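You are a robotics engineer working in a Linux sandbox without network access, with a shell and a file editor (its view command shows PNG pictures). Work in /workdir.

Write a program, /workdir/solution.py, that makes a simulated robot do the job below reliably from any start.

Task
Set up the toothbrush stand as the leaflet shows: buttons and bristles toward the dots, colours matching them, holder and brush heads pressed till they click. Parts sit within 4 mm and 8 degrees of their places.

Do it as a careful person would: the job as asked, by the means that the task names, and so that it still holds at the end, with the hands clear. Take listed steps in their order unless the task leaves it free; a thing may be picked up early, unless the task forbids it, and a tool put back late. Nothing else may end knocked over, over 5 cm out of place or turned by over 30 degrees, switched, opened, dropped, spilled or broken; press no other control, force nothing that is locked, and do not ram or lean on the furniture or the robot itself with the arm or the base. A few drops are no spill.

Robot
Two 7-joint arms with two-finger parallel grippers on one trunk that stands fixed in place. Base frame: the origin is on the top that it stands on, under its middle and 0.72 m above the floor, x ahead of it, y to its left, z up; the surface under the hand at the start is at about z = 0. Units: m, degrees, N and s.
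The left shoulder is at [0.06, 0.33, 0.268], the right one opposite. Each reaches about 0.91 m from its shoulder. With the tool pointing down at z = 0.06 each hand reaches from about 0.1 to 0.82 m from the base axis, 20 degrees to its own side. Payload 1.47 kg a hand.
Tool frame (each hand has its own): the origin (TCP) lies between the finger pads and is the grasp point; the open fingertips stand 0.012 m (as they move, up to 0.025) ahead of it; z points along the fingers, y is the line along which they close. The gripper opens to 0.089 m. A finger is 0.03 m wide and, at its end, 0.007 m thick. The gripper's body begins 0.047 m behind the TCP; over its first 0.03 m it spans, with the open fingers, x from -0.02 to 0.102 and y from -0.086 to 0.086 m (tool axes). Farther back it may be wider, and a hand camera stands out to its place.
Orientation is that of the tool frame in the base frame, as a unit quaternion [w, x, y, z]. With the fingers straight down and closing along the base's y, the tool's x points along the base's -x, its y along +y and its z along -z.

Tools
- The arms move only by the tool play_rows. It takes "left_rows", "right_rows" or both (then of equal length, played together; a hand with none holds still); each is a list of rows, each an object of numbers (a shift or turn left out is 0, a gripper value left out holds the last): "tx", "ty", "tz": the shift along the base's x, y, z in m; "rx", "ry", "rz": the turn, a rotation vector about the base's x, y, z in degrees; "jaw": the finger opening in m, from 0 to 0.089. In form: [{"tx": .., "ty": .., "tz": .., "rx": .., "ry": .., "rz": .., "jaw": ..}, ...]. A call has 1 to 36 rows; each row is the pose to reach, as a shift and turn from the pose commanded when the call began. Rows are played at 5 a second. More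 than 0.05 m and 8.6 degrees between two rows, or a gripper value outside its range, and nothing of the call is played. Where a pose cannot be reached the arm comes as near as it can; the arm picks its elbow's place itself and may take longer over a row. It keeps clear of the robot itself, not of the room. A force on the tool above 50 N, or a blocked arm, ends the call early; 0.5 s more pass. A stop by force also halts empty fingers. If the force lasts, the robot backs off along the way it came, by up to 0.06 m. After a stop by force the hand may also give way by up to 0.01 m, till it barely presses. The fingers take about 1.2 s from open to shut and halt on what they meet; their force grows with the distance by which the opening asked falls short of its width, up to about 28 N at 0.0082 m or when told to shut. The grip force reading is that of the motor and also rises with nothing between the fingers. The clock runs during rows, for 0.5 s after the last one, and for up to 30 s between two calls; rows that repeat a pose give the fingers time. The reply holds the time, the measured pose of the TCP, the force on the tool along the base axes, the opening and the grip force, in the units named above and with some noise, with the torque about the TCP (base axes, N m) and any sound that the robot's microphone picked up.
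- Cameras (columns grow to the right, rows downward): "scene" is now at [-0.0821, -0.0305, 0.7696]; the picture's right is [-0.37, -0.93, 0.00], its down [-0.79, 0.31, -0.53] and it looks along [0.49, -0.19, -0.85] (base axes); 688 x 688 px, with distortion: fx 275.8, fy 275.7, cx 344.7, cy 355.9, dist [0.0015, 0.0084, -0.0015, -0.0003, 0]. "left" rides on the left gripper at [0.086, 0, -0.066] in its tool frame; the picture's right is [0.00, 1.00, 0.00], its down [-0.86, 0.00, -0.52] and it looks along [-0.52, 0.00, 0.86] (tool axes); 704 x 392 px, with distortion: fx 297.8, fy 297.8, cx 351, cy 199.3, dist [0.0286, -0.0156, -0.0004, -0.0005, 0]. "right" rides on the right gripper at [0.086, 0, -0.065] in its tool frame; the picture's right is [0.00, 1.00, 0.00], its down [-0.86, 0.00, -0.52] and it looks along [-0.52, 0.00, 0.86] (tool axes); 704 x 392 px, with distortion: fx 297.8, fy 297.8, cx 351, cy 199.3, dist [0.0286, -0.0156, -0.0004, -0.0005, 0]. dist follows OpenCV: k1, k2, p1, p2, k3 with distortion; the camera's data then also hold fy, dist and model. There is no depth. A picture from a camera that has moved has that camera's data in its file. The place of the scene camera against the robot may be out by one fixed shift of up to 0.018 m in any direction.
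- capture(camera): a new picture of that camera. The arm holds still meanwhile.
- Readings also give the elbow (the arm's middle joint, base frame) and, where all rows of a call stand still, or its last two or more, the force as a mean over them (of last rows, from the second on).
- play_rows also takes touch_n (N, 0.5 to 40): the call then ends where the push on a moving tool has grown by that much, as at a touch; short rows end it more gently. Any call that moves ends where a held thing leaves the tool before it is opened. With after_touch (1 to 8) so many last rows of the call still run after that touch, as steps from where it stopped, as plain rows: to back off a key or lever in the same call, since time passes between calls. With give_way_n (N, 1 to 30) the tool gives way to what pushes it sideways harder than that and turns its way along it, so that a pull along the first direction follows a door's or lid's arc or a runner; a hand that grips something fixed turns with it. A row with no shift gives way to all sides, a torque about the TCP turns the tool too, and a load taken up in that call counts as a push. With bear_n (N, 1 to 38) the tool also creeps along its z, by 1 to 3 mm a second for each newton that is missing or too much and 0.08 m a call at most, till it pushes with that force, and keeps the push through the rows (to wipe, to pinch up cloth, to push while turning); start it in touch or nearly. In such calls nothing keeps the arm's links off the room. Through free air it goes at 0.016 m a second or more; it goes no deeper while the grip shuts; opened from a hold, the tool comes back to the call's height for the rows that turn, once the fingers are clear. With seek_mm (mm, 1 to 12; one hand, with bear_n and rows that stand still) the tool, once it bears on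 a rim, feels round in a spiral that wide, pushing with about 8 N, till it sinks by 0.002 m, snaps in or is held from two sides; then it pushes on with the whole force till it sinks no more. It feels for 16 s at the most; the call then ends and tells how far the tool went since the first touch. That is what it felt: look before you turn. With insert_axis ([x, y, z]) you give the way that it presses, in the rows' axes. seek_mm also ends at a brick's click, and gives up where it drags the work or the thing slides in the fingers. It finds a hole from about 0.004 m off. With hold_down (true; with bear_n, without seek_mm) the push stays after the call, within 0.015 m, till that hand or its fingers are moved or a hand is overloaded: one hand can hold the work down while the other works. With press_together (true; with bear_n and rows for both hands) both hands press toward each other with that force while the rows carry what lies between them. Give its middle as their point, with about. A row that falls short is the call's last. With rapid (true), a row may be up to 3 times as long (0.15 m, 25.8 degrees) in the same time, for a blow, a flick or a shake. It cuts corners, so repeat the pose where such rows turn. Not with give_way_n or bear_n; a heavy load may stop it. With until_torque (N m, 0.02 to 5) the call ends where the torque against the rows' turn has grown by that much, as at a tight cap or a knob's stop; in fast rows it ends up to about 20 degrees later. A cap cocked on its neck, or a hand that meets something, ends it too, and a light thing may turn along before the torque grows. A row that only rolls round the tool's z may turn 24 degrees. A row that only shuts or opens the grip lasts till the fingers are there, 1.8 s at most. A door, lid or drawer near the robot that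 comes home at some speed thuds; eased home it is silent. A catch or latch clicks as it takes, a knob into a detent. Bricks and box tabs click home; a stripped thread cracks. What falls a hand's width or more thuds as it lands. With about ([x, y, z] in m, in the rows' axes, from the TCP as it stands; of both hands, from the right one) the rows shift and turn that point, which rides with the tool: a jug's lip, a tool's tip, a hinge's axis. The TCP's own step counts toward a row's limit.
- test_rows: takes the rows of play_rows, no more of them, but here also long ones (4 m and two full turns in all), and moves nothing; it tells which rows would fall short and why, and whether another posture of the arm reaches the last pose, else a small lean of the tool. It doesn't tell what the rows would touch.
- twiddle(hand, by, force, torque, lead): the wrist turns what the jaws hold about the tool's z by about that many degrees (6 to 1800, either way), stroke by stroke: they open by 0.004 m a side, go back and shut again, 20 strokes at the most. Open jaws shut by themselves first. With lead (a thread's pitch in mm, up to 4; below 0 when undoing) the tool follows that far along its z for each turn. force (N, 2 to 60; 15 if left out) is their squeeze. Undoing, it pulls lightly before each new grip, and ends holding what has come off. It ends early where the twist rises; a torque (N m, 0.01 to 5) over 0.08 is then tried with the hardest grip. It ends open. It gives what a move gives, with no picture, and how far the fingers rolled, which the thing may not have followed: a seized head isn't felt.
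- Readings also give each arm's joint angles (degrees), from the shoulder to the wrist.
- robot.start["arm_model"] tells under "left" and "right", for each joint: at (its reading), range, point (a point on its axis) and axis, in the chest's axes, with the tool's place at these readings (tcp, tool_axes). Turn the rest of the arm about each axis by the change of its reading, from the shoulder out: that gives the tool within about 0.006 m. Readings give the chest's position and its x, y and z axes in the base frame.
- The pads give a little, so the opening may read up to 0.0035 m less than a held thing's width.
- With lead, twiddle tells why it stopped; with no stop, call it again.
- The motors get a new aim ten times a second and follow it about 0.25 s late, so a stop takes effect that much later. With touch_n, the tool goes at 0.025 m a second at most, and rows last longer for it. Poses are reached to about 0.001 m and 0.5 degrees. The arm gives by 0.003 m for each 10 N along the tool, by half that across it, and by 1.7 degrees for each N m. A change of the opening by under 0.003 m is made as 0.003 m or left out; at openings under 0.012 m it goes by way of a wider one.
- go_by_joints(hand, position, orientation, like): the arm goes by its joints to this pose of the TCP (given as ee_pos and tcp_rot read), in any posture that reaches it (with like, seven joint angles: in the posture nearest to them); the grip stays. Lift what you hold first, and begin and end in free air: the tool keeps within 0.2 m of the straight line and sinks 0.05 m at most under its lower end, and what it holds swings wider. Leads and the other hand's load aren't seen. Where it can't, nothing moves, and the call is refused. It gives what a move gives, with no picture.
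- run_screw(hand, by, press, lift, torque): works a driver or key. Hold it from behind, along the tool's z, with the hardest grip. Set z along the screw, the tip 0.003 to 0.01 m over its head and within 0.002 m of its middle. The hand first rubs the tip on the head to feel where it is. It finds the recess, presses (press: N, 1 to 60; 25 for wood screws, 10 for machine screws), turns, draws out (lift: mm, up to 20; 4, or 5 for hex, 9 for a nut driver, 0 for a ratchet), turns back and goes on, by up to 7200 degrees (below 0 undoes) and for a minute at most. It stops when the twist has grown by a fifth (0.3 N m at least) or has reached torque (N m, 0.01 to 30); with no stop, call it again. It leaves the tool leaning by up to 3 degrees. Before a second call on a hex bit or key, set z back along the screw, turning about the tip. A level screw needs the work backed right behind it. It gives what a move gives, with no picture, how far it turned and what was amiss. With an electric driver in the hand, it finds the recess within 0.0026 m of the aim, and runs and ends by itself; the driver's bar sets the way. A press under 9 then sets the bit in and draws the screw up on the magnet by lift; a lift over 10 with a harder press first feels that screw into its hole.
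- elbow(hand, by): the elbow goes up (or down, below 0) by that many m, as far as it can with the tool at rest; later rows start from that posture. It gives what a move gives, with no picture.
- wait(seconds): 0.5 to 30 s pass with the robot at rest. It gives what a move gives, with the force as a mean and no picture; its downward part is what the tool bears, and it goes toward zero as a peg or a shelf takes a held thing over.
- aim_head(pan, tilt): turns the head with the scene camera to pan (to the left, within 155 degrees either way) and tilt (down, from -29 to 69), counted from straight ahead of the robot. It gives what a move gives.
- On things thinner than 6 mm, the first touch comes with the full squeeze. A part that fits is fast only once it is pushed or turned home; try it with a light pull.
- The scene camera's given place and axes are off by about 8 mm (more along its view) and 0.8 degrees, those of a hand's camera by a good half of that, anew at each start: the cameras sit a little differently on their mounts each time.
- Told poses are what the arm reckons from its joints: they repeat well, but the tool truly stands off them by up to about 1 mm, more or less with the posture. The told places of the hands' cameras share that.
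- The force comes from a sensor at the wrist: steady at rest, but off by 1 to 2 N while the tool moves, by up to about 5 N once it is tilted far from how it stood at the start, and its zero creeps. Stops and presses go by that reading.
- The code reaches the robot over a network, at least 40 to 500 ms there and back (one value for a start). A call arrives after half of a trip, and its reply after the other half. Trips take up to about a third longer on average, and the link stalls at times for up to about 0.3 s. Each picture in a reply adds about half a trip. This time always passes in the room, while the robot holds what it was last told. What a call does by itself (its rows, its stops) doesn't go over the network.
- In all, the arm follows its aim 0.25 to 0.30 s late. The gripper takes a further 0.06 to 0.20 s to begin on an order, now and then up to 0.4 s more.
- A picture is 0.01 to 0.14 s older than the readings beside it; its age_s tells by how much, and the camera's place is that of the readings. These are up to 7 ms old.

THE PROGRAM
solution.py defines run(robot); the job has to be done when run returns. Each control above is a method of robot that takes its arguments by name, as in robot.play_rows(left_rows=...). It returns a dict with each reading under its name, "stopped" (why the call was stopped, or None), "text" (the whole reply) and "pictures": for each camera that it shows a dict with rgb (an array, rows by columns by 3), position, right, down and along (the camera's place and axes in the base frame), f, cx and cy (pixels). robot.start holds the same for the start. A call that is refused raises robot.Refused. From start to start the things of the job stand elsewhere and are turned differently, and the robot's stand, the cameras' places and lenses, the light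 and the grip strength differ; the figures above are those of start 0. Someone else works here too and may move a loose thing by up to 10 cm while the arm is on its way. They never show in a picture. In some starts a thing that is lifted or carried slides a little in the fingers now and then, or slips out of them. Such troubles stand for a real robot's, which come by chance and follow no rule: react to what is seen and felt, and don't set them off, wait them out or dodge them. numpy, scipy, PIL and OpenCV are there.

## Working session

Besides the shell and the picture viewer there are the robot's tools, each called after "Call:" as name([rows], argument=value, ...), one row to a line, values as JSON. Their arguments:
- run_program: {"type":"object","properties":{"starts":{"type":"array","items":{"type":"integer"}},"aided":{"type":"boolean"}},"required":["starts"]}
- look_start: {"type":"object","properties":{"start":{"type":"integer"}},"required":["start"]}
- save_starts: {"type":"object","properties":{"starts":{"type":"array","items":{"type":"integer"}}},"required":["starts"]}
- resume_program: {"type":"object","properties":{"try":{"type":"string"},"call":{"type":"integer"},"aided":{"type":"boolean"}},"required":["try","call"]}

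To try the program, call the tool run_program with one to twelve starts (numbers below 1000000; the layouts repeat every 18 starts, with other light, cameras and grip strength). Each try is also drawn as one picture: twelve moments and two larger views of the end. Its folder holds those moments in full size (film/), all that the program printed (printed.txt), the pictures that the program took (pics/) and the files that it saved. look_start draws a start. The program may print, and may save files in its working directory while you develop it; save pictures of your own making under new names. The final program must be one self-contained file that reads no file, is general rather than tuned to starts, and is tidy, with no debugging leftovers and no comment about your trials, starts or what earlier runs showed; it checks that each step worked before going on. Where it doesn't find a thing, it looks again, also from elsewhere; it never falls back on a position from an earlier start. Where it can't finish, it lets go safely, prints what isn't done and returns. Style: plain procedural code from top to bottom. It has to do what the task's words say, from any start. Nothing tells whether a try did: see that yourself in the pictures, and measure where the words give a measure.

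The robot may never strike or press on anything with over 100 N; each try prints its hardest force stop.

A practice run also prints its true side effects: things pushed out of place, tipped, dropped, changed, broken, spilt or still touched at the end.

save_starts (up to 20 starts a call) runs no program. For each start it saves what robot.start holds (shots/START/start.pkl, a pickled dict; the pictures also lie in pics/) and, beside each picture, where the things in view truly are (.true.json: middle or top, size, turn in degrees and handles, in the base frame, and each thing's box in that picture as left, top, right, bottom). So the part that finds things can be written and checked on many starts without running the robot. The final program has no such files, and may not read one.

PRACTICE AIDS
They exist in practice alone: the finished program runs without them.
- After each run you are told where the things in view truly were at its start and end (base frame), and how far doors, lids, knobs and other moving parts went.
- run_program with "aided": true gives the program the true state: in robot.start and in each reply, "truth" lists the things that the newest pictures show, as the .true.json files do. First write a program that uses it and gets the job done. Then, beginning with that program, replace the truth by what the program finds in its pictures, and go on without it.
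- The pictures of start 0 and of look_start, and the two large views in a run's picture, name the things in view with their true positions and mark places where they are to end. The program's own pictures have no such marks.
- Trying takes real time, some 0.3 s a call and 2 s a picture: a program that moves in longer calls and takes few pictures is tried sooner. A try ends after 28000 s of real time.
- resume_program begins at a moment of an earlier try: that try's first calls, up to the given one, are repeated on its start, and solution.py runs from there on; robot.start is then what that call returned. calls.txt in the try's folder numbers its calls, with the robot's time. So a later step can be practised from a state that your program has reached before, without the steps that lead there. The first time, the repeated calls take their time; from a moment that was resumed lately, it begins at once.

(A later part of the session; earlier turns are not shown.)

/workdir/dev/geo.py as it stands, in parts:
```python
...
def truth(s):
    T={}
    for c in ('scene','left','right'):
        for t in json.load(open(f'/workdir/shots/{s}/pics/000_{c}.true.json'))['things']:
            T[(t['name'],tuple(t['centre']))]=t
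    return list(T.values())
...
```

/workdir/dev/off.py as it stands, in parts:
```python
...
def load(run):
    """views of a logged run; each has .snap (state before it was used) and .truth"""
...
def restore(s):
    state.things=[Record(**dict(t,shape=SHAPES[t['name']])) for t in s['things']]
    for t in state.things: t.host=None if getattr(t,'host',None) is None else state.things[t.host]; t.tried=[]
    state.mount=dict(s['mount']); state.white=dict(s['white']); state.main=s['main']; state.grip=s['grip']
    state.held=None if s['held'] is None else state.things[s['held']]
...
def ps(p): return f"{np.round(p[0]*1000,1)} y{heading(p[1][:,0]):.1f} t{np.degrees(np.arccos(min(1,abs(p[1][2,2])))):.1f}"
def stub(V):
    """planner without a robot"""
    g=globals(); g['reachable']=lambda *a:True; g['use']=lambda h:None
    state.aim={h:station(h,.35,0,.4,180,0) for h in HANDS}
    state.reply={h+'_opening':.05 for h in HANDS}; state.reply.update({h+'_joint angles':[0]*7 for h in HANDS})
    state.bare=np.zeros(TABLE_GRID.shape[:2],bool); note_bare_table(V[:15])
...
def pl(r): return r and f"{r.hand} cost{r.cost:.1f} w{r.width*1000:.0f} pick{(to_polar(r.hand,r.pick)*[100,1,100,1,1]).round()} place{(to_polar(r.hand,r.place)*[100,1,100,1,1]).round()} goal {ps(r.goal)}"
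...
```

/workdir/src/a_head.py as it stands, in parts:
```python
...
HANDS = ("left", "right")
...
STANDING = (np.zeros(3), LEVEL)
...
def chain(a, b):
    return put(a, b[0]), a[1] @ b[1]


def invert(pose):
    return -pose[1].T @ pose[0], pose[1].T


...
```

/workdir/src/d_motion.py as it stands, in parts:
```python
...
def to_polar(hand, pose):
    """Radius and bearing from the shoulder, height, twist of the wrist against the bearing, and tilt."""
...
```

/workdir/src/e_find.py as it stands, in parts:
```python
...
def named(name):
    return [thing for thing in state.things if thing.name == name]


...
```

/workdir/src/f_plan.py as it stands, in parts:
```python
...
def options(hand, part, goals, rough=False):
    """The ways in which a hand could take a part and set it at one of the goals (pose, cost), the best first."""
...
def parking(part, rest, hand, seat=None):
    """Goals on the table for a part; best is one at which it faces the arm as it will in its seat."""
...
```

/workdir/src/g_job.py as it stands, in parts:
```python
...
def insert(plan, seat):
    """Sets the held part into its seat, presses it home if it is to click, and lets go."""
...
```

```bash
cd /workdir && cat src/g_job.py; cat dev/wrap.py dev/build.sh
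```

```text
# ---------------------------------------------------------------- taking and setting down

ROUND_ABOUT = [mm(0, 0, 0), mm(4, 0, 0), mm(-4, 0, 0), mm(0, 4, 0), mm(0, -4, 0)]
SEARCH_STEPS = [(0, 0), (0, 0), (1.3, 0), (-1.3, 0), (0, 1.3), (0, -1.3), (2.5, 0), (-2.5, 0)]


def gripping(hand):
    return state.held is not None and opening(hand) > state.squeeze + 0.002


def take(plan):
    """Picks a part up as planned, after a close look at it."""
    hand, part = plan.hand, plan.part
    part.tried.append(plan.pick)
    travel(hand, shifted(plan.pick, UP * standoff(part, plan.pick)), plan.width + PLAY)
    yaw_slack = 0 if part.kind in ("handle", "head") else 5
    if not refit([look(hand)], part, (4, 4, 0.2, 0, 0, yaw_slack), FOUND, ROUND_ABOUT):
        state.things.remove(part)
        raise Trouble("the %s is not where it was" % part.name)
    pick = chain(part.pose, plan.grasp)
    move(hand, shifted(pick, UP * standoff(part, pick)))
    if not move(hand, pick, 0.005, touch_n=5) and distance(reading(hand)[0], pick[0]) > 0.002:
        raise Trouble("the fingers did not get down to the %s" % part.name)
    state.squeeze = min(width for _, width, _ in GRASPS[part.kind]) / 1000 - SQUEEZE
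    set_jaw(hand, state.squeeze)
    if abs(opening(hand) + 0.001 - plan.width) > 0.004:
        raise Trouble("the fingers missed the %s" % part.name)
    grip = chain(invert(reading(hand)), part.pose)
    state.held, state.grip = part, (grip[0] * [1, 0, 1], grip[1])
    rise(hand, 0.03, 0.006)
    see_grip(look(hand))


def see_grip(view):
    """Measures how the held part sits between the fingers. It slides most readily along them."""
    part, axes = state.held, view.tool[1]
    if not gripping(view.hand):
        raise Trouble("the %s slipped out of the fingers" % part.name)
    part.pose = before = chain(view.tool, state.grip)
    best = fit([view], part, (0.3, 0.3, 0.3, 0.1, 0.15, 0.1), (3, 2, 2), axes), part.pose
    for doubt, slack, across in ((0.08, (0.5, 0.4, 4, 0.1, 0.3, 0.1), [0]), (0.25, (3, 0.4, 4, 0.3, 5, 0.3), [-9, -3, 3, 9])):
        for slide in [mm(x, 0, z) for x in across for z in range(-18, 25, 6) if best[0] < 0.95 - doubt]:
            part.pose = shifted(before, axes @ slide)
            best = max(best, (fit([view], part, slack, (8, 4, 2, 2), axes) - doubt, part.pose), key=lambda trial: trial[0])
    part.pose = best[1]
    state.grip = chain(invert(view.tool), part.pose)


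def release(hand):
    part = state.held
    set_jaw(hand, opening(hand) + PLAY)
    state.held = None
    rise(hand, standoff(part, reading(hand)))


def line_up(hand, goal):
    """Comes down to a pose, and makes up for the arm's own error by its reading."""
    miss, aim = np.zeros(3), goal
    for _ in range(3):
        aim = shifted(aim, miss * 0.8)
        play(hand, line(state.aim[hand], shifted(aim, UP * 0.008), 0.004))
        arrived = move(hand, aim, 0.003, touch_n=4)
        miss = (goal[0] - reading(hand)[0]) * [1, 1, 0]
        if not arrived or np.linalg.norm(miss) < 0.00045:
            return


def lower(hand, home, force):
    """Lowers the hand till it is held up with this force; gives how far above home it ends."""
    for _ in range(2):
        before = reading(hand)[0][2]
        goal = np.r_[state.aim[hand][0][:2], home[0][2] - 0.003 - 0.0004 * force], state.aim[hand][1]
        move(hand, goal, 0.0015, touch_n=force)
        if reading(hand)[0][2] < home[0][2] + 0.001 or reading(hand)[0][2] > before - 0.001:
            break
    return reading(hand)[0][2] - home[0][2]


def set_down(hand, goal):
    """Stands or lays the held part on the table."""
    travel(hand, shifted(chain(goal, invert(state.grip)), UP * 0.035))
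    see_grip(look(hand))
    home = chain(goal, invert(state.grip))
    move(hand, shifted(home, UP * 0.015), 0.005, touch_n=4)
    lower(hand, shifted(home, -UP * 0.005), 3)
    state.held.pose = goal
    release(hand)


def put_aside(hand):
    """Sets the held part on any free spot that suits the way it is held."""
    part, points = state.held, obstacles(state.held)
    part.pose = chain(reading(hand), state.grip)
    for rest in [STANDING] + fallen_poses(part.name):
        goals = [(cost + pose_cost(hand, points, chain(goal, invert(state.grip)), opening(hand)), goal)
                 for goal, cost in parking(part, rest, hand)]
        for cost, goal in sorted(goals, key=lambda entry: entry[0])[:12]:
            place_at = chain(goal, invert(state.grip))
            way = cost < np.inf and route_from_here(hand, shifted(place_at, UP * 0.035), opening(hand))
            if way and reachable(hand, way + [place_at]):
                return set_down(hand, goal)
    raise Trouble("there is no room for the %s" % part.name)


def see_seat(view, seat):
    """Brings the poses of the base and of the handle under a seat up to date."""
    base = named("base")[0]
    place(base, (base.pose[0] * [1, 1, 0], turn("z", heading(base.pose[1][:, 0]))))
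    if not refit([view], base, (1.5, 1.5, 0.5, 0.1, 0.1, 0.3), 0.3, ROUND_ABOUT[:1]):
        raise Trouble("the base is not where it was")
    for handle in named("handle"):
        if seat.host.part in [handle] + riders(handle):
            refit([view], handle, (0.5, 0.5, 0.1, 0.15, 0.15, 0), 0.2)


def insert(plan, seat):
    """Sets the held part into its seat, presses it home if it is to click, and lets go."""
    hand, part = plan.hand, plan.part
    yaw = heading((seat_pose(seat)[1].T @ plan.goal[1])[:, 0])
    if LIKE_TURNS.get(part.kind) is ANY_YAW:
        yaw = heading((seat_pose(seat)[1].T @ plan.place[1] @ state.grip[1])[:, 0])

    def seated():
        return chain(seat_pose(seat), (np.zeros(3), turn("z", yaw)))

    def home(lift=0.0):
        return shifted(chain(seated(), invert(state.grip)), UP * lift)

    travel(hand, home(seat.depth + HOVER + 0.02))
    for across in SEARCH_STEPS:
        move(hand, home(seat.depth + HOVER), 0.005, touch_n=4)
        view = look(hand)
        see_grip(view)
        see_seat(view, seat)
        if seat.latch and distance(home()[0], chain(seated(), plan.grasp)[0]) > 0.008:
            raise Trouble("the %s has slid too far in the fingers to be pressed" % part.name)
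        line_up(hand, shifted(home(seat.depth + 0.002), home()[1] @ mm(*across, 0) * [1, 1, 0]))
        left = lower(hand, home(), 5)
        if seat.latch + 0.004 < left < seat.depth - 0.004:
            left = lower(hand, home(), 9)
        if left < seat.latch + 0.004:
            break
    else:
        raise Trouble("the %s doesn't go into its seat" % part.name)
    state.heard = ""
    for force in (22, 30, 38) if seat.latch else ():
        if "snap" not in state.heard:
            lower(hand, home(), force)
    if seat.latch and "snap" not in state.heard:
        raise Trouble("the %s doesn't click" % part.name)
    part.pose = seated()
    release(hand)
    if not refit([look(hand)], part, (0.5, 0.5, 1, 0.3, 0.3, 0), 0.25) and not seat.latch:
        state.things.remove(part)
        raise Trouble("the %s did not stay in its seat" % part.name)
    seat.part, part.host = part, seat.host.part


def let_go():
    """Frees the working hand; gives the place where something may have been left."""
    hand = state.hand
    if gripping(hand):
        rise(hand, 0.04)
        try:
            put_aside(hand)
            return reading(hand)[0]
        except Trouble as trouble:
            print(trouble)
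    if gripping(hand):
        lower(hand, (reading(hand)[0] * [1, 1, 0], LEVEL), 3)
    if state.held:
        state.things.remove(state.held)
    state.held = None
    set_jaw(hand, opening(hand) + PLAY)
    rise(hand, 0.06)
    return reading(hand)[0]


# ---------------------------------------------------------------- the job

def relay(plan):
    take(plan)
    set_down(plan.hand, plan.goal)
    look_again(plan.goal[0])


def make_room(steps):
    """Moves the parts that the growing stand would shut in to free spots while that can be done."""
    for part in hemmed_in(steps):
        try:
            plan = part in state.things and relay_plan([part])
            if plan:
                relay(plan)
        except Trouble as trouble:
            print(trouble)
            look_again(let_go())


def fill(seat):
    """Gets a part into a seat, by way of a free spot where it has fallen over or is hard to take."""
    moves = 0
    for _ in range(9):
        try:
            if not loose(seat.name):
                look_again(np.r_[table_middle(), 0])
            parts = loose(seat.name)
            if not parts:
                return
            plan = direct_plan(seat, 7 if moves == 0 else np.inf)
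            if plan:
                take(plan)
                return insert(plan, seat)
            moves += 1
            plan = relay_plan(parts, seat) or moves > 1 and clearing_plan(parts)
            if plan:
                relay(plan)
            elif moves > 1:
                return
        except Trouble as trouble:
            print(trouble)
            look_again(let_go())


def leaflet_steps():
    """The seats to be filled, step by step: each has its mouth on its host, its depth and its latch's travel (mm)."""
    def seat(name, host, mouth, depth, latch=0):
        return Record(name=name, host=host, mouth=mm(*mouth), depth=depth / 1000, latch=latch / 1000, part=None)

    base = Record(part=named("base")[0])
    holder = seat("holder", base, (50, 31, 26), 14, 7.5)
    handles = [seat("handle", base, (x, -28, 26), 18) for x in DOTS.values()]
    heads = [seat("head", handle, (0, 0, 140), 17, 7) for handle in handles]
    return [[holder],
            [seat("timer", holder, (28, 0, 36), 28), seat("tube", holder, (-22, 0, 36), 22)],
            [seat("tumbler", base, (-78, 31, 26), 10)],
            handles,
            [seat(colour + " ring", handle, (0, 0, 140), 25) for colour, handle in zip(DOTS, handles)],
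            heads,
            [seat(colour + " cover", head, (0, -3.5, 68), 24) for colour, head in zip(DOTS, heads)]]


def inspect(steps):
    """Looks at the stand from several sides, and counts the seats whose parts are not seen there as empty."""
    base = named("base")[0]
    views = views_round(base.pose[0] + UP * 0.08, 4, 0.33)
    refit(views, base, (2, 2, 0, 0, 0, 1), FOUND)
    for seat in [seat for step in steps for seat in step if seat.part]:
        support = max([fit([view], seat.part, (0.3, 0.3, 0.3, 0.1, 0.1, 0), (3, 2)) for view in views], default=1)
        note(seat, support)


def begin(robot):
    state.robot, state.reply, state.heard = robot, robot.start, ""
    state.aim = {hand: reading(hand) for hand in HANDS}
    state.mount = {hand: CAMERA for hand in HANDS}
    state.tables = {hand: [] for hand in HANDS}
    state.white = {hand: np.full(3, 200, np.float32) for hand in HANDS}
    state.main = state.hand = "left" if robot.start["head pan, tilt"][0] > 0 else "right"
    state.held = state.grip = None
    state.bare = np.zeros(TABLE_GRID.shape[:2], bool)
    state.things = [new_thing("post", STANDING)]
    state.things += [new_thing("pedestal", (SHOULDER[hand] * [1, 1, 0], LEVEL)) for hand in HANDS]


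def run(robot):
    begin(robot)
    survey()
    steps = leaflet_steps()
    for step in steps:
        make_room(steps)
        for seat in step + step:
            if seat.part is None and seat.host.part:
                fill(seat)
    inspect(steps)
    park(state.hand)
    print("not done:", [seat.name for step in steps for seat in step if seat.part is None])

# ======== development logging (never part of the final file) ========
import pickle as _pk, time as _tm, traceback as _tb, copy as _cp, os as _os
np.set_printoptions(precision=1,suppress=True,linewidth=200)
_LOG=open('log.txt','w'); _D=Record(calls=0,n=0,quiet=0,t=0)
def log(*a): print(f"[{_D.calls} {_D.t:.0f}s]",*a,file=_LOG,flush=True)
def _ps(p):
    z=p[1][:,2]; return f"{p[0]*1000} y{heading(p[1][:,0]):.1f} t{np.degrees(np.arccos(min(1,abs(z[2])))):.1f}"
def _delta(a,b,axes): return f"d{(b[0]-a[0])@axes*1000} r{Rotation.from_matrix(b[1]@a[1].T).as_rotvec(degrees=True)@axes}"
class _Robot:
    def __init__(s,r): s._r=r; s.start=r.start; s.Refused=r.Refused
    def __getattr__(s,name):
        def call(**k):
            _D.calls+=1
            try: r=getattr(s._r,name)(**k)
            except s.Refused as e: log('REFUSED',name,e); raise
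            _D.t=r.get('time_s',_D.t)
            if name=='test_rows':
                if 'fall short' in r['text']: log('  test',r['text'][r['text'].find('('):][:150])
            elif name=='capture': _D.truth=r.get('truth')
            else:
                h='left' if 'left_rows' in k or k.get('hand')=='left' else 'right'; rows=k.get(h+'_rows',[{}])
                extra={q:v for q,v in r.items() if not q.startswith(('left_','right_','chest','head pan','left joints','right joints','stopped in')) and q not in('stopped','text','time_s','pictures','truth')}
                log(f"  {h[0]} n{len(rows)}",{q:v for q,v in k.items() if 'rows' not in q and q!='insert_axis'} or '',np.array(r[h+'_ee_pos'])*1000,'F',r[h+'_ft_force'],f"jaw {r[h+'_opening']*1000:.1f}/{r[h+'_finger_force']}",np.round(r[h+'_joint angles']).astype(int) if len(rows)>12 and len(k)==1 else '',(r['stopped'] or '').replace('the commanded pose now lies on the row\'s line, as far along as the tool got','').replace('the force on the tool changed by as much as was asked','touch'),extra or '')
            return r
        return call
def _snap():
    return dict(things=[dict(t.__dict__,shape=None,tried=[],host=None if t.host is None else state.things.index(t.host)) for t in state.things],mount=dict(state.mount),white=dict(state.white),main=state.main,bare=np.packbits(state.bare),grip=state.grip,held=None if state.held is None else state.things.index(state.held))
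_look=look
def look(hand):
    v=_look(hand); v.id=_D.calls
    with open('views.pkl','ab') as f: _pk.dump((dict(v.__dict__,rgb=None,free=None),_snap(),_D.truth),f)
    log('  look',hand); return v
_fit=fit
def fit(views,thing,slack,reaches=(6,3,2),axes=None):
    a=thing.pose; s=_fit(views,thing,slack,reaches,axes)
    if views and not _D.quiet: log(f"    fit {thing.name} s{s:.2f}",_delta(a,thing.pose,views[0].tool[1]),'at',_ps(thing.pose))
    return s
def _wrap(name,before=None,after=None,quiet=0):
    if name not in globals(): return
    f=globals()[name]
    def g(*a,**k):
        if before: before(*a,**k)
        _D.quiet+=quiet; t=_tm.process_time()
        try: r=f(*a,**k)
        except Trouble as e:
            if not getattr(e,'said',0): e.said=1; log('TROUBLE in',name,':',e)
            raise
        finally: _D.quiet-=quiet
        _D.cpu=_tm.process_time()-t
        if after: after(r,*a,**k)
        return r
    globals()[name]=g
_wrap("find_base",quiet=1); _wrap("find_leaflet",quiet=1)
_wrap('search',after=lambda r,v,name,rest,*a:any(t.support>.3 for t in r) and log('  search',name,_ps(rest),f"cpu{_D.cpu:.1f}",*[f"{t.match:.2f}/{t.support:.2f}{(t.pose[0][:2]*1000).round()}" for t in r[:6] if t.support>.25]),quiet=1)
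_wrap('survey',after=lambda r:[log('  have',t.name,_ps(t.pose)) for t in state.things[3:]]+[log('mount',*[state.mount[h][0]*1000 for h in HANDS])])
_wrap('first_that_works',after=lambda r,plans,*a:log('PLAN',plans and plans[0].part.name,len(plans),r and f"{r.hand} w{r.width*1000:.0f} cost{r.cost:.1f} pick{to_polar(r.hand,r.pick)*[100,1,100,1,1]} place{to_polar(r.hand,r.place)*[100,1,100,1,1]}"))
_wrap('hemmed_in',after=lambda r,s:r and log('HEMMED',[t.name for t in r],round(_D.cpu))); _wrap('travel'); _wrap('take',before=lambda p,*a:log('TAKE',p.part.name,_ps(p.part.pose))); _wrap('insert',before=lambda p,*a:log('INSERT',p.part.name),after=lambda r,p,*a:log('SET',p.part.name,_ps(chain(invert(named('base')[0].pose),p.part.pose))))
_wrap('line_up',before=lambda h,g,*a:log('  goal',g[0]*1000),after=lambda r,h,g,*a:log('  lined',_delta(g,reading(h),g[1])))
_wrap('lower',after=lambda r,h,g,f:log(f'  LOWER {f}N left {r*1000:.1f} side',(reading(h)[0]-g[0])[:2]*1000,state.heard))
_wrap('see_grip',quiet=1,before=lambda v:setattr(_D,'g',state.grip),after=lambda r,v:log('  GRIP',state.held.name,_delta(_D.g,state.grip,LEVEL),f's{_fit([v],state.held,(0,)*6,(2,)):.2f}'))
def note(seat,s): log('INSPECT',seat.name,f'{s:.2f}',_delta(seat_pose(seat),(seat.part.pose[0],seat_pose(seat)[1]),LEVEL))
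_wrap('let_go',before=lambda:log('RECOVER')); _wrap('set_down',before=lambda h,g:log('SETDOWN',state.held.name,_ps(g))); _wrap('relay_plan',before=lambda p,*a:log('RELAY?',p[0].name,*[_ps(x.pose) for x in p]),after=lambda r,*a:log('  cpu',round(_D.cpu))); _wrap('look_again',after=lambda r,p:log('LOOKED missing',missing()))
_wrap('review',quiet=1,after=lambda r,v:log('  review: missing',missing()))
_wrap('find_things',after=lambda r,*a:log('  found; missing',missing()))
_run=run
def run(robot):
    try: _run(_Robot(robot))
    except Exception: log(_tb.format_exc()); print(_tb.format_exc()[-300:])
    log('END')
#!/bin/bash
# build.sh dev  -> solution.py with logging ; build.sh final -> clean solution.py
cd /workdir; cat src/*.py > solution.py
[ "$1" = dev ] && cat dev/wrap.py >> solution.py
[ -n "$2" ] && cat $2 >> solution.py
python -c "import ast;ast.parse(open('solution.py').read())" && wc -l solution.py
```

```bash
cd /workdir && cat dev/off.py dev/fk.py dev/lg.sh dev/ins.py dev/show.py tmp/t13.py tmp/t6.py
```

```text
"""offline helpers: load src modules in one namespace, build views from recorded runs"""
import sys,glob,pickle,os
os.environ['OMP_NUM_THREADS']='1'
sys.path.insert(0,'/workdir/dev')
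from data import shots,alltruth,RUNS
import numpy as np
for f in sorted(glob.glob('/workdir/src/*.py')): exec(compile(open(f).read(),f,'exec'))
if 'state' not in globals(): state=Record()

def reset():
    state.things=[]
    state.mount={h:CAMERA for h in('left','right')}; state.tables={h:[] for h in('left','right')}; state.white={h:np.full(3,200,np.float32) for h in('left','right')}
def oldviews(run):
    reset(); S=shots(run); V=[]
    for s in S:
        if s['cam']=='scene': continue
        v=new_view(s['cam'],s['pic'],s['r'][s['cam']+'_ee_pos'],s['r'][s['cam']+'_opening']); v.tag=s['tag']; V.append(v)
    return V,alltruth(S)
def draw(view,items,scale=3,crop=True,pad=25,reach=2):
    im=cv2.resize(view.rgb[:,:,::-1],None,fx=scale,fy=scale,interpolation=cv2.INTER_CUBIC); allp=[]
    for thing in items:
        for piece,rim,spots,normals in outlines(view,thing,in_the_way(view,thing)):
            m,wt=find_edges(view,piece,spots,normals,reach); allp.append(spots)
            for s,n,d,k in zip(spots,normals,m,wt):
                cv2.circle(im,tuple(np.round((s+.5)*scale-.5).astype(int)),1,(0,255,0) if k>.5 and abs(d)<1 else (0,0,255),-1)
    if crop and allp:
        a=np.vstack(allp); lo=np.maximum(a.min(0)-pad,0)*scale; hi=(a.max(0)+pad)*scale
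        im=im[int(lo[1]):int(hi[1]),int(lo[0]):int(hi[0])]
    return np.ascontiguousarray(im[::-1,::-1])
def pack(ims,out,width=1600):
    rows=[];cur=[];w=0
    for i in ims:
        i=i[:,:width]
        if w+i.shape[1]>width and cur: rows.append(cur);cur=[];w=0
        cur.append(i);w+=i.shape[1]+2
    rows.append(cur); H=sum(max(i.shape[0] for i in r)+2 for r in rows); M=np.zeros((H,width,3),np.uint8); y=0
    for r in rows:
        x=0
        for i in r: M[y:y+i.shape[0],x:x+i.shape[1]]=i; x+=i.shape[1]+2
        y+=max(i.shape[0] for i in r)+2
    cv2.imwrite(out,M)
def tpose(t): return np.r_[t['centre'][:2],0.],turn('z',t['yaw'])
np.set_printoptions(precision=4,suppress=True,linewidth=200)
def fitparams(make,p0,obs,free=None,reaches=(5,3,2,2,1.5),sig=3.0):
    """make(params)-> list of (shape,pose) per obs group"""
    keys=[k for k in p0 if free is None or k in free]; p=dict(p0)
    for reach in reaches:
        J=[];M=[];Wt=[]
        base=make(p); pert=[make({**p,k:p[k]+0.1}) for k in keys]
        for g,views in enumerate(obs):
            shape,pose=base[g]; th=Record(shape=shape,pose=pose)
            for v in views:
                for piece,rim,spots,normals in outlines(v,th,in_the_way(v,th)):
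                    m,wt=find_edges(v,piece,spots,normals,reach); i=[q is piece for q in shape].index(True)
                    sup=lambda sh,po:(project(v,put(po,sh[i].points))@normals.T).max(0)
                    s0=sup(shape,pose)
                    J.append(np.array([(sup(*q[g])-s0)/0.1 for q in pert]).T);M.append(m);Wt.append(wt)
        J,M,Wt=np.vstack(J),np.concatenate(M),np.concatenate(Wt)
        st=robust_step(J,M,Wt,np.full(len(keys),sig),np.array([p0[k]-p[k] for k in keys]),reach/2.5)
        for k,s in zip(keys,st): p[k]+=s
    print({k:round(float(p[k]),2) for k in keys},'support',round(float(np.mean(Wt*(abs(M-J@st)<1))),2),'med',round(float(np.median(abs(M-J@st)[Wt>.5])),2))
    return p
def P(p,k=''): return np.array([p[k+'x']/1000,p[k+'y']/1000,p.get(k+'z',0)/1000]),turn('z',p.get(k+'yaw',0))
def TH(shape,pose): return Record(shape=shape,pose=pose)
def ray(v,px):
    d=np.array([(px[0]-v.cx)/v.fx,(px[1]-v.cy)/v.fy,1]); c=camera_pose(v); return c[0],c[1]@d/np.linalg.norm(d)
def triang(rays):
    A=sum(np.eye(3)-np.outer(d,d) for o,d in rays); b=sum((np.eye(3)-np.outer(d,d))@o for o,d in rays); return np.linalg.solve(A,b)
def hulls(v,things,scale=1):
    im=cv2.resize(v.rgb[:,:,::-1],None,fx=scale,fy=scale)
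    for t in things:
        for pc in solids(t.shape):
            P3=put(t.pose,pc.points); loc=put(invert(camera_pose(v)),P3)
            if (loc[:,2]>.02).all(): cv2.polylines(im,[cv2.convexHull((project(v,P3)*scale).astype(np.int32))],True,(0,255,0),1)
            else:
                for q in project(v,P3[loc[:,2]>.02])*scale: cv2.circle(im,(int(q[0]),int(q[1])),1,(0,0,255),-1)
    return np.ascontiguousarray(im[::-1,::-1])

def load(run):
    """views of a logged run; each has .snap (state before it was used) and .truth"""
    d=f'/workdir/runs/{run}'; V=[]; f=open(d+'/views.pkl','rb')
    fs=sorted(glob.glob(d+'/pics/*.png')); fs=[x for x in fs if not os.path.basename(x).startswith('000_')]
    while True:
        try: v,s,t=pickle.load(f)
        except EOFError: break
        v=Record(**v); v.snap=s; v.truth=t; V.append(v)
    assert len(fs)>=len(V),(len(fs),len(V))
    reset(); state.mount=dict(V[-1].snap['mount']); state.white=dict(V[-1].snap['white']); state.main=V[-1].snap['main']
    for v,x in zip(V,fs):
        assert x.endswith(v.hand+'.png'); v.file=x; v.rgb=cv2.imread(x)[:,:,::-1].copy(); mask_fingers(v)
    return V
def restore(s):
    state.things=[Record(**dict(t,shape=SHAPES[t['name']])) for t in s['things']]
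    for t in state.things: t.host=None if getattr(t,'host',None) is None else state.things[t.host]; t.tried=[]
    state.mount=dict(s['mount']); state.white=dict(s['white']); state.main=s['main']; state.grip=s['grip']
    state.held=None if s['held'] is None else state.things[s['held']]
def truths(V):
    T=[]
    for v in V:
        t=v.truth or []
        for x in (t['things'] if isinstance(t,dict) else t):
            if not any(y['name']==x['name'] and np.linalg.norm(np.subtract(y['centre'],x['centre']))<0.005 for y in T): T.append(x)
    return T
def ps(p): return f"{np.round(p[0]*1000,1)} y{heading(p[1][:,0]):.1f} t{np.degrees(np.arccos(min(1,abs(p[1][2,2])))):.1f}"
def stub(V):
    """planner without a robot"""
    g=globals(); g['reachable']=lambda *a:True; g['use']=lambda h:None
    state.aim={h:station(h,.35,0,.4,180,0) for h in HANDS}
    state.reply={h+'_opening':.05 for h in HANDS}; state.reply.update({h+'_joint angles':[0]*7 for h in HANDS})
    state.bare=np.zeros(TABLE_GRID.shape[:2],bool); note_bare_table(V[:15])
def seats_of():
    """the leaflet's seats with the parts that stand in them"""
    S=[s for step in leaflet_steps() for s in step]
    for s in S:
        if s.host.part:
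            for t in named(s.name):
                if t.host is s.host.part and distance(t.pose[0],seat_pose(s)[0])<.01: s.part=t
    return S
def pl(r): return r and f"{r.hand} cost{r.cost:.1f} w{r.width*1000:.0f} pick{(to_polar(r.hand,r.pick)*[100,1,100,1,1]).round()} place{(to_polar(r.hand,r.place)*[100,1,100,1,1]).round()} goal {ps(r.goal)}"
def why(part):
    print(part.name,ps(part.pose),'in leaflet frame',(put(invert(named('leaflet')[0].pose),part.pose[0])*1000).round())
    for g in grasps_on(part):
        pose=grasp_pose(part,g,UP); pick=chain(part.pose,pose); bulk=hand_bulk(g.width+PLAY); worst=(1,'',0)
        for t in state.things:
            if t is part or distance(t.pose[0],pick[0])>.45: continue
            P=put(t.pose,SURFACES[t.name]); P=P[P[:,2]>lowest(pick,bulk[0][1])-.0005]
            for lift in np.arange(0,.26,.025): worst=min(worst,(round(clearance(P,shifted(pick,UP*lift),bulk),4),t.name,round(lift,3)))
        print(f"  w{g.width*1000:.0f} yaw{heading(pick[1][:,1])-90:.0f} tilt{to_polar('left',pick)[4]:.0f} self{clearance(SURFACES[part.name], pose, hand_bulk(g.width + 0.004))*1000:.1f}",[round(strain(h,pick),1) for h in HANDS],*worst)
import pickle,re,numpy as np
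from scipy.spatial.transform import Rotation as R
M=pickle.load(open('/workdir/shots/3/start.pkl','rb'))['arm_model']
def fk(h,q):
    m=M[h]; P=np.array(m['point']+[m['tcp']],float); A=np.array(m['axis'],float); T=np.array(m['tool_axes'],float).T
    for k in range(7):
        r=R.from_rotvec(A[k]/np.linalg.norm(A[k])*np.radians(q[k]-m['at'][k])).as_matrix()
        P[k+1:]=(P[k+1:]-P[k])@r.T+P[k]; A[k+1:]=A[k+1:]@r.T; T=r@T
    return P+[0,0,.268],A,T
def swivel(h,q):
    P,A,T=fk(h,q); s,e,w=P[1],P[3],P[4]; u=(w-s)/np.linalg.norm(w-s); side=np.cross([0,0,1],u); side/=np.linalg.norm(side); up=np.cross(u,side)
    return np.degrees(np.arctan2((e-s)@side,(e-s)@up)),P
def moves(run):
    for l in open(f'/workdir/runs/{run}/log.txt'):
        m=re.match(r'\[(\d+) \d+s\]\s+([lr]) n(\d+).*jaw \S+ \[([-\d\s]+)\](.*)',l)
        if m: yield int(m[1]),{'l':'left','r':'right'}[m[2]],[int(x) for x in m[4].split()],m[5]
#!/bin/bash
# lg.sh run from-pattern to-pattern [grep filter]
awk "/$2/{f=1} f{print} f&&/$3/{exit}" /workdir/runs/$1/log.txt | grep -v ' look ' | sed "s/{'stopped in row[^}]*}//; s/stopped in row \([0-9]*\) (\w* hand)/stop\1/; s/  */ /g; s/\[ /[/g; s/{'touch_n': /t{/" | grep -E "${4:-.}" | cut -c1-${5:-170}
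"""one line per insertion"""
import sys,re
for run in sys.argv[1:]:
    out=[];cur=None
    for l in open(f'/workdir/runs/{run}/log.txt'):
        if 'INSERT' in l: cur=[''.join(w[0] if i==0 and len(l.split())>4 else w[:4] for i,w in enumerate(l.split()[3:]))]; out.append(cur); F=0
        elif cur is None: continue
        elif 'LOWER' in l:
            m=re.search(r'LOWER (\d+)N left (\S+) side \[\s*(\S+)\s+(\S+)\s*\]\s*(\S*)',l); cur.append(f"{'' if m[1]=='5' else m[1]+':'}{m[2]}{'*' if 'snap' in m[5] and m[1]!='5' else ''}")
        elif 'TROUBLE' in l: cur.append('!'); cur=None
        elif 'SET' in l: cur=None
    print(run,' | '.join(' '.join(c) for c in out))
"""show.py run id[:names] ... : draws fitted outlines (state after the fits = next snapshot when asked by +) """
import sys; sys.path.insert(0,'/workdir/dev')
from off import *
V=load(sys.argv[1]); ims=[]
scale=float(os.environ.get('S',2)); box=[int(x) for x in os.environ.get('B','200,0,504,392').split(',')]
for a in sys.argv[2:]:
    k=[v.id for v in V].index(int(a.rstrip('+r'))); v=V[k]
    restore(V[min(k+1,len(V)-1)].snap if a.endswith('+') else v.snap)
    if state.held and v.snap['held'] is not None: state.held.pose=chain(v.tool,state.grip)
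    near=[t for t in state.things[3:] if distance(t.pose[0][:2],v.tool[0][:2])<.06 or t.name=='base'] if not a.endswith('r') else []
    im=draw(v,near,scale,False)[::-1,::-1]; im=np.ascontiguousarray(im[int(box[1]*scale):int(box[3]*scale),int(box[0]*scale):int(box[2]*scale)][::-1,::-1])
    cv2.putText(im,a,(5,20),0,.7,(0,255,255),2); ims.append(im)
pack(ims,'/workdir/tmp/a.png',int(os.environ.get('W',1640)))
import sys,time; sys.path.insert(0,'dev')
from off import *
for run,i,name in (('014_start13',451,'red cover'),):
    V=load(run); v=[v for v in V if v.id>i][0]; restore(v.snap); stub(V)
    seat=[s for s in seats_of() if s.name==name][0]
    t=time.time(); print('   relay',pl(relay_plan(loose(name),seat)),round(time.time()-t,1))
for run in ('014_start1','014_start9','014_start13','014_start14'):
    V=load(run); restore(V[15].snap); stub(V); t=time.time(); H=hemmed_in(leaflet_steps()); print(run,round(time.time()-t,1))
    for p in H: t=time.time(); print('  ',p.name,ps(p.pose),pl(relay_plan([p])),round(time.time()-t,1))
import sys; sys.path.insert(0,'dev')
from off import *
for r in (0,2,3,4,5,6,7):
    V=load(f'015_start{r}'); restore(V[15].snap); L=named('leaflet')[0]
    g=level_grid((0,0),1.2,0.005,0)
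    yaw=heading(L.pose[1][:,0]); best=[]
    P3=g.copy(); m=colour_map(V[:15],'table',P3); pts=g[cv2.erode((m>.5).astype(np.uint8),np.ones((3,3)))>0][:,:2]
    (cx,cy),(w,h),a=cv2.minAreaRect(pts*1000)
    if w<h: w,h,a=h,w,a+90
    n=turn('z',a)[:2,1]; n=n*np.sign(n@L.pose[1][:2,1]); back=n@[cx,cy]+h/2
    print(r,'table',round(w),round(h),'normal',round(heading(n),1),'leaflet y',round(heading(L.pose[1][:,1]),1),'back edge from leaflet',round(back-n@L.pose[0][:2]*1000),'from shoulders',[round(back-n@SHOULDER[x][:2]*1000) for x in HANDS])
```

```bash
cd /workdir && ls runs/015_start3 runs/015_start3/film | head -40; ls shots | tr '\n' ' '; ls shots/3 shots/3/pics; cat dev/mont.py dev/geo.py | head -60
```

```text
runs/015_start3:
calls.txt
film
film.png
log.txt
pics
printed.txt
solution.py
views.pkl

runs/015_start3/film:
00_0s.png
01_35s.png
02_88s.png
03_156s.png
04_226s.png
05_327s.png
06_508s.png
07_703s.png
08_871s.png
09_1024s.png
10_1273s.png
11_1419s.png
0 1 10 11 12 13 14 15 16 17 2 3 4 5 6 7 8 9 shots/3:
pics
start.pkl

shots/3/pics:
000_left.json
000_left.png
000_left.true.json
000_right.json
000_right.png
000_right.true.json
000_scene.json
000_scene.png
000_scene.true.json
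import cv2,sys,numpy as np
def mont(ims,cols,out,scale=1):
    h=max(i.shape[0] for i in ims); w=max(i.shape[1] for i in ims)
    rows=(len(ims)+cols-1)//cols
    M=np.zeros((rows*h,cols*w,3),np.uint8)
    for k,i in enumerate(ims):
        M[(k//cols)*h:(k//cols)*h+i.shape[0],(k%cols)*w:(k%cols)*w+i.shape[1]]=i
    if scale!=1: M=cv2.resize(M,None,fx=scale,fy=scale,interpolation=cv2.INTER_CUBIC if scale>1 else cv2.INTER_AREA)
    cv2.imwrite(out,M)
import numpy as np, cv2, pickle, json
def load(s): return pickle.load(open(f'/workdir/shots/{s}/start.pkl','rb'))
def truth(s):
    T={}
    for c in ('scene','left','right'):
        for t in json.load(open(f'/workdir/shots/{s}/pics/000_{c}.true.json'))['things']:
            T[(t['name'],tuple(t['centre']))]=t
    return list(T.values())
def K(p): return np.array([[p['f'],0,p['cx']],[0,p['fy'],p['cy']],[0,0,1.]])
def Rc(p): return np.array([p['right'],p['down'],p['along']],float).T
def rays(p,uv):
    n=cv2.undistortPoints(np.array(uv,float).reshape(-1,1,2),K(p),np.array(p['dist'],float)).reshape(-1,2)
    return np.c_[n,np.ones(len(n))]@Rc(p).T
def onz(p,uv,z=0):
    d=rays(p,uv); o=np.array(p['position'])
    return o+d*((z-o[2])/d[:,2])[:,None]
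def loadpic(path):
    p=json.load(open(path.replace('.png','.json')))
    p['rgb']=cv2.imread(path)[:,:,::-1].copy()
    for k in ('position','right','down','along','dist'): p[k]=np.array(p[k],float)
    return p
```

View /workdir/runs/015_start3/film.png

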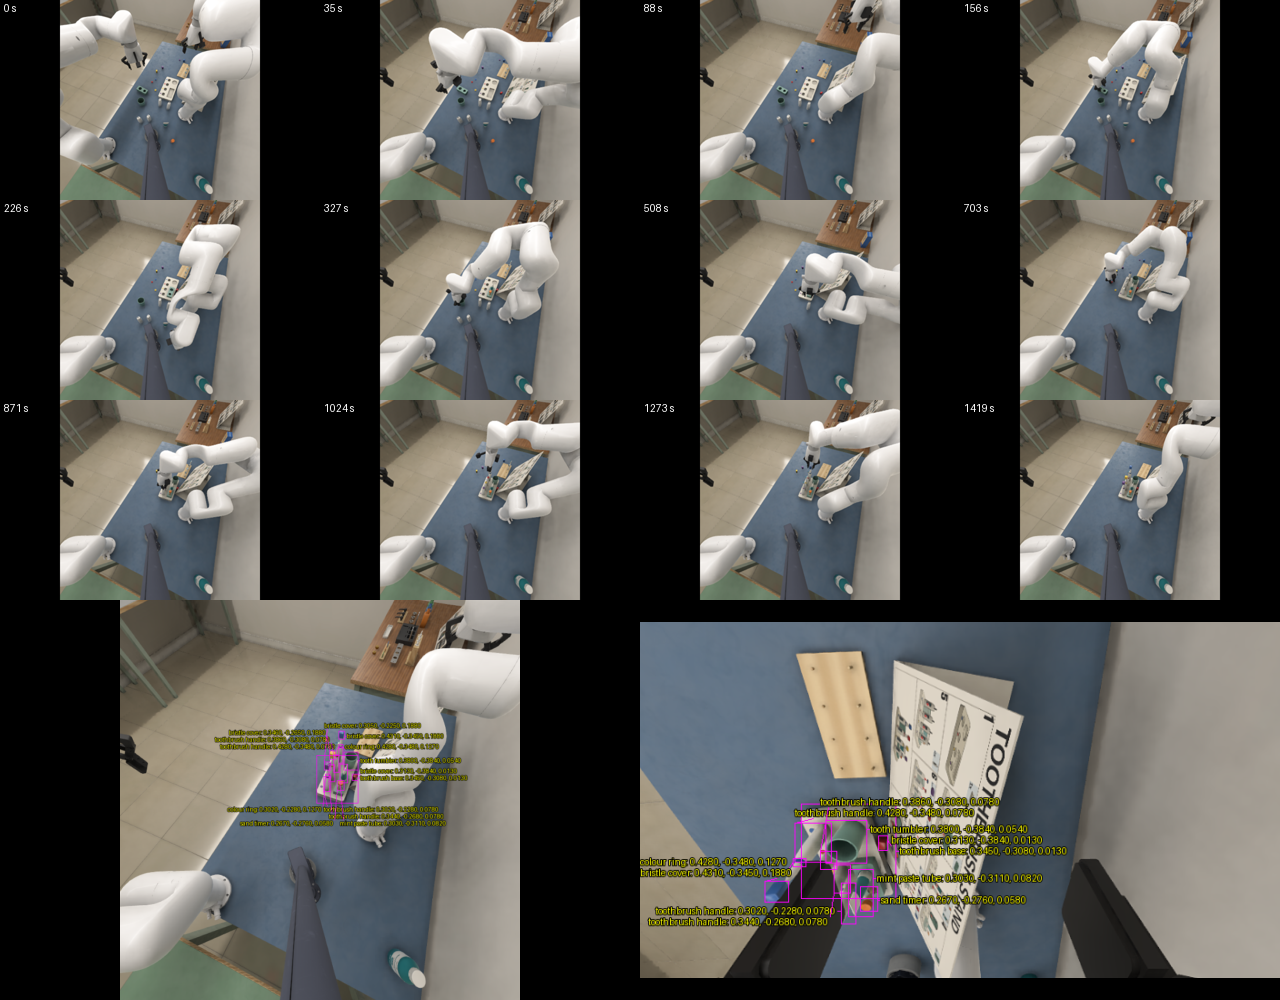

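```bash
cd /workdir && cat > tmp/t15.py <<'E'
import sys; sys.path.insert(0,'dev')
from off import *
import geo
for s in range(18):
    T=geo.truth(s); st=geo.load(s); L=[t for t in T if 'leaflet' in t['name']]; B=[t for t in T if t['name'].endswith('base')]
    main='left' if st['head pan, tilt'][0]>0 else 'right'
    print(s,main,'pan',st['head pan, tilt'][0],'leaflet',[(t['centre'][:2],round(t['yaw'])) for t in L],'base',[(t['centre'][:2],round(t['yaw'])) for t in B])
M=geo.load(3)['arm_model']['right']
for k in M: print(k,np.round(M[k],4).tolist() if not isinstance(M[k],str) else M[k])
E
python tmp/t15.py
cat > tmp/t16.py <<'E'
import sys; sys.path.insert(0,'dev')
from off import *
for run,name in (('015_start3','red cover'),('015_start7','tube'),('015_start5','blue cover'),('015_start0','blue cover')):
    V=load(run); restore(V[15].snap); stub(V); p=named(name)[0]
    print(run,'in base frame',ps(chain(invert(named('base')[0].pose),p.pose)),'leaflet in base',ps(chain(invert(named('base')[0].pose),named('leaflet')[0].pose)),[to_polar(h,p.pose)[:2].round(3) for h in HANDS])
    for rough in (False,True):
        for h in HANDS:
            o=options(h,p,parking(p,STANDING,h),rough); print('  ',rough,h,len(o),o and pl(o[0]))
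E
python tmp/t16.py
```

```text
0 right pan -21.4 leaflet [] base [([0.264, -0.261], 45)]
1 left pan 24.6 leaflet [] base [([0.366, 0.19], 44)]
2 left pan 24.5 leaflet [] base [([0.288, 0.293], 136)]
3 right pan -23.2 leaflet [] base [([0.345, -0.308], 136)]
4 left pan 27.4 leaflet [] base [([0.287, 0.344], -45)]
5 right pan -23.5 leaflet [] base [([0.367, -0.283], 137)]
6 left pan 15.9 leaflet [] base [([0.382, 0.255], -127)]
7 left pan 16.5 leaflet [] base [([0.371, 0.265], -135)]
8 right pan -18.3 leaflet [] base [([0.346, -0.31], -147)]
9 left pan 27.0 leaflet [] base [([0.388, 0.254], -135)]
10 left pan 24.0 leaflet [] base [([0.385, 0.278], -134)]
11 left pan 29.0 leaflet [] base [([0.328, 0.395], -47)]
12 right pan -23.1 leaflet [] base [([0.262, -0.37], -46)]
13 right pan -8.0 leaflet [] base [([0.3, -0.195], -45)]
14 right pan -25.0 leaflet [] base [([0.368, -0.261], -40)]
15 right pan -28.8 leaflet [] base [([0.382, -0.268], -43)]
16 left pan 18.8 leaflet [] base [([0.315, 0.357], -131)]
17 left pan 23.2 leaflet [] base [([0.378, 0.272], -131)]
at [-59.19, -22.23, 30.46, 120.09, 11.24, 79.59, 147.28]
range [[-175.0, 175.0], [-116.0, 118.0], [-175.0, 175.0], [-3.0, 181.0], [-175.0, 175.0], [-95.0, 178.0], [-175.0, 175.0]]
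point [[0.06, -0.33, 0.0], [0.06, -0.33, 0.0], [0.0032, -0.2348, 0.2713], [0.0476, -0.2572, 0.2884], [0.3508, -0.4338, 0.3008], [0.3508, -0.4338, 0.3008], [0.4146, -0.4748, 0.2037]]
axis [[0.0, 0.0, 1.0], [0.8589, 0.5122, 0.0], [-0.1937, 0.3249, 0.9257], [0.4999, 0.8446, -0.1918], [0.8275, -0.5312, -0.1819], [0.5402, 0.8416, -0.0001], [-0.0011, 0.0006, -1.0]]
015_start3 in base frame [  6.7 124.9  -0. ] y-126.7 t0.0 leaflet in base [-96.7 275.7  -0. ] y-7.0 t0.0 [array([  0.749, -75.037]), array([  0.204, -18.321])]
   False left 88 left cost3.8 w16 pick[ 75. -75.   3. 175. -12.] place[ 30. -42.   3.  91. -12.] goal [285. 135.   0.] y-40.9 t0.0
   False right 432 right cost2.6 w20 pick[ 20. -19.   3. 209.  12.] place[ 50.  67.   3. 180.  12.] goal [255. 135.   0.] y67.2 t0.0
   True left 240 left cost3.6 w16 pick[ 75. -75.   4. 175. -12.] place[ 30. -42.   4.  91. -12.] goal [285. 135.   0.] y-40.9 t0.0
   True right 1516 right cost2.3 w22 pick[ 20. -19.   4. 193.  12.] place[ 50.  67.   4. 165.  12.] goal [255. 135.   0.] y67.2 t0.0
015_start7 in base frame [ 219.3 -171.5    0. ] y141.4 t0.0 leaflet in base [ 10.3 264.7   0. ] y-3.6 t0.0 [array([  0.104, -70.648]), array([ 0.563, 86.475])]
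   False left 64 left cost9.6 w11 pick[ 11. -66.  11.  73. -48.] place[ 49.  46.  11. 180. -48.] goal [405. 690.   0.] y-133.8 t0.0
   False right 85 right cost7.2 w11 pick[ 56.  86.  11. 100.  36.] place[ 21.  30.  11. 180.  36.] goal [ 240. -225.    0.] y30.3 t0.0
   True left 0 []
   True right 0 []
015_start5 in base frame [223.4 162.5  -0. ] y28.8 t0.0 leaflet in base [ -27.6 -254.    -0. ] y174.2 t0.0 [array([  0.581, -86.821]), array([ 0.086, 68.102])]
   False left 0 []
   False right 37 right cost8.0 w16 pick[  8.  68.   4. 188.  24.] place[ 50.  80.   4. 270.  24.] goal [150. 165.   0.] y-100.3 t0.0
   True left 268 left cost4.8 w20 pick[ 59. -87.   4. 328.  12.] place[ 26. -32.   4. 256.  12.] goal [285. 195.   0.] y149.0 t0.0
   True right 305 right cost4.9 w20 pick[  9.  68.   4. 173.  36.] place[50. 79.  4. 75. 36.] goal [150. 165.   0.] y79.7 t0.0
015_start0 in base frame [315.2 202.9  -0. ] y68.3 t0.0 leaflet in base [361.6 -50.8  -0. ] y-81.4 t0.0 [array([  0.36 , -38.521]), array([ 0.519, 57.073])]
   False left 48 left cost6.2 w20 pick[ 36. -39.   4. 332.  24.] place[ 29. -43.   4. 300.  24.] goal [270. 135.   0.] y77.1 t0.0
   False right 62 right cost3.3 w20 pick[ 52.  57.   4. 237.  24.] place[ 52.  66.   4. 180.  24.] goal [270. 150.   0.] y66.4 t0.0
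   True left 250 left cost4.8 w22 pick[ 36. -38.   4.  32.  24.] place[ 29. -43.   4.  60.  24.] goal [270. 135.   0.] y137.1 t0.0
   True right 253 right cost1.6 w23 pick[ 52.  57.   4. 267.  12.] place[ 52.  66.   4. 210.  12.] goal [270. 150.   0.] y66.4 t0.0Traceback (most recent call last):
  File "/workdir/tmp/t15.py", line 9, in <module>
    for k in M: print(k,np.round(M[k],4).tolist() if not isinstance(M[k],str) else M[k])
                        ~~~~~~~~^^^^^^^^
    return _wrapfunc(a, 'round', decimals=decimals, out=out)
    return _wrapit(obj, method, *args, **kwds)
    result = getattr(arr, method)(*args, **kwds)
numpy._core._exceptions._UFuncOutputCastingError: Cannot cast ufunc 'multiply' output from dtype('float64') to dtype('bool') with casting rule 'same_kind'
```

```bash
cd /workdir && grep -nE "red cover|HEMMED|TROUBLE|leant|blocked" runs/015_start3/log.txt | cut -c1-210 | grep -v "fit " | head -50; python - <<'E'
import pickle
M=pickle.load(open('/workdir/shots/3/start.pkl','rb'))['arm_model']
print({k:v for k,v in M['right'].items() if k not in('at','range','point','axis')}, [k for k in M])
E
```

```text
45:[50 108s]   search red cover [0. 0. 0.] y0.0 t0.0 cpu1.4 0.76/0.98[ 254. -394.] 0.63/0.50[ 490. -187.] 0.29/0.96[ 254. -394.]
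69:[50 108s]   have red cover [ 253.5 -394.1    0. ] y9.7 t0.0
111:[79 214s]   r n27  [ -93.8 -129.5  111.6] F [-0.4, -0.2, -0.1] jaw 36.0/0.0 [ 147  -37  -23  168  -18   48 -122]  {'the right upper arm leant on something, up to 9 N': ''}
121:[87 233s]   r n28  [ 247.3 -262.4  236.7] F [-1.2, 0.3, 0.3] jaw 22.8/23.9 [ 64 -70 -29 157 -27  91 -46]  {'the right upper arm leant on something, up to 22 N': ''}
145:[105 270s]   r n19  [  33.7 -129.   148.9] F [-0.2, 0.5, -0.3] jaw 24.8/0.0 [ 87 -57  11 172  10  65  21]  {'the right upper arm leant on something, up to 19 N': ''}
303:[216 510s]   r n10  [ 192.5 -200.5  213.6] F [-0.7, 0.4, 0.3] jaw 38.0/0.1  stopped in row 3 (right hand): the arm was blocked (upper arm on something outside); the commanded pose is now the measured one {'
304:[216 510s] TROUBLE in travel : the right hand was stopped on its way
315:[227 532s]   review: missing ['red cover']
316:[227 532s]   search red cover [0. 0. 0.] y0.0 t0.0 cpu0.1 0.60/0.40[ 485. -187.] 0.53/0.94[ 299. -373.]
317:[227 532s]   search red cover [ 0.  0. 26.] y0.0 t0.0 cpu0.1 0.62/0.32[ 467. -200.] 0.50/0.74[ 297. -370.] 0.21/0.31[ 470. -197.]
318:[227 532s]   search red cover [-12.7   0.    8.2] y0.0 t90.0 cpu0.1 0.42/0.56[ 307. -383.] 0.35/0.32[ 487. -185.] 0.21/0.30[ 331. -468.]
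319:[227 532s]   search red cover [-12.7   0.   34.2] y0.0 t90.0 cpu0.1 0.53/0.35[ 461. -205.] 0.36/0.57[ 288. -357.]
320:[227 532s]   search red cover [-12.7   0.   10.1] y90.0 t90.0 cpu0.1 0.63/0.31[ 502. -179.] 0.46/0.70[ 293. -361.] 0.39/0.39[ 473. -174.] 0.26/0.29[ 330. -460.]
321:[227 532s]   search red cover [-12.7   0.   36. ] y90.0 t90.0 cpu0.1 0.56/0.40[ 460. -203.] 0.43/0.57[ 292. -361.] 0.15/0.27[ 296. -371.]
322:[227 532s]   search red cover [-0.   0.  25.4] y180.0 t0.0 cpu0.1 0.53/0.55[ 299. -373.] 0.28/0.31[ 327. -476.]
323:[227 532s]   search red cover [-0.   0.  51.4] y180.0 t0.0 cpu0.2 0.62/0.30[ 467. -199.] 0.50/0.54[ 297. -370.]
343:[239 558s]   r n17  [ 302.1 -229.7  232.9] F [-0.4, 0.4, -1.1] jaw 23.8/24.3 [100 -78 -47 147 -48 102 -61] stopped in row 13 (right hand): the arm was blocked (forearm on something outside); the commanded p
344:[239 558s] TROUBLE in travel : the right hand was stopped on its way
396:[278 645s] HEMMED ['red cover'] 0
397:[278 645s] RELAY? red cover [ 298.9 -373.1    0. ] y30.9 t0.0
504:[346 788s]   r n25  [ 664.6 -597.5   56. ] F [0.0, 0.4, 0.1] jaw 32.3/0.0 [ 124  -64 -123   71  -53   71  -16]  {'the right forearm leant on something, up to 21 N': '', 'hardest press of base, trunk or arm 
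508:[349 794s]   r n8 {'touch_n': 5} [ 665.6 -602.    53.2] F [-0.4, 1.1, 0.1] jaw 32.3/0.1  stopped in row 8 (right hand): the arm was blocked (upper arm on something outside); the commanded pose is now the me
509:[349 794s] TROUBLE in take : the fingers did not get down to the purple ring
518:[359 819s] TROUBLE in travel : the right hand was stopped on its way
557:[384 875s] HEMMED ['red cover'] 0
558:[384 875s] RELAY? red cover [ 298.9 -373.1    0. ] y30.9 t0.0
618:[418 952s]   r n22  [ 377.1 -517.   234.8] F [-0.4, 0.4, 0.1] jaw 11.2/23.1 [ 50 -57 -60 133 -47  85 -31] stopped in row 10 (right hand): the arm was blocked (forearm on something outside); the commanded po
619:[418 952s] TROUBLE in travel : the right hand was stopped on its way
697:[471 1072s]   r n26  [ 332.2 -503.6  233.8] F [-0.5, 0.7, 0.3] jaw 11.2/22.7 [ 29 -49 -49 141 -36  78 -42] stopped in row 12 (right hand): the arm was blocked (forearm on something outside); the commanded p
698:[471 1072s] TROUBLE in travel : the right hand was stopped on its way
799:[536 1224s] HEMMED ['red cover'] 0
800:[536 1224s] RELAY? red cover [ 298.9 -373.1    0. ] y30.9 t0.0
840:[558 1275s] RELAY? red cover [ 298.9 -373.1    0. ] y30.9 t0.0
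848:[558 1275s] RELAY? red cover [ 298.9 -373.1    0. ] y30.9 t0.0
918:[600 1371s] RELAY? red cover [ 298.9 -373.1    0. ] y30.9 t0.0
926:[600 1371s] RELAY? red cover [ 298.9 -373.1    0. ] y30.9 t0.0
{'slides': [False, False, False, False, False, False, False], 'tcp': [0.4145, -0.4747, 0.0539], 'tool_axes': [[-1.0, -0.0004, 0.0011], [-0.0004, 1.0, 0.0006], [-0.0011, 0.0006, -1.0]]} ['left', 'right']
```

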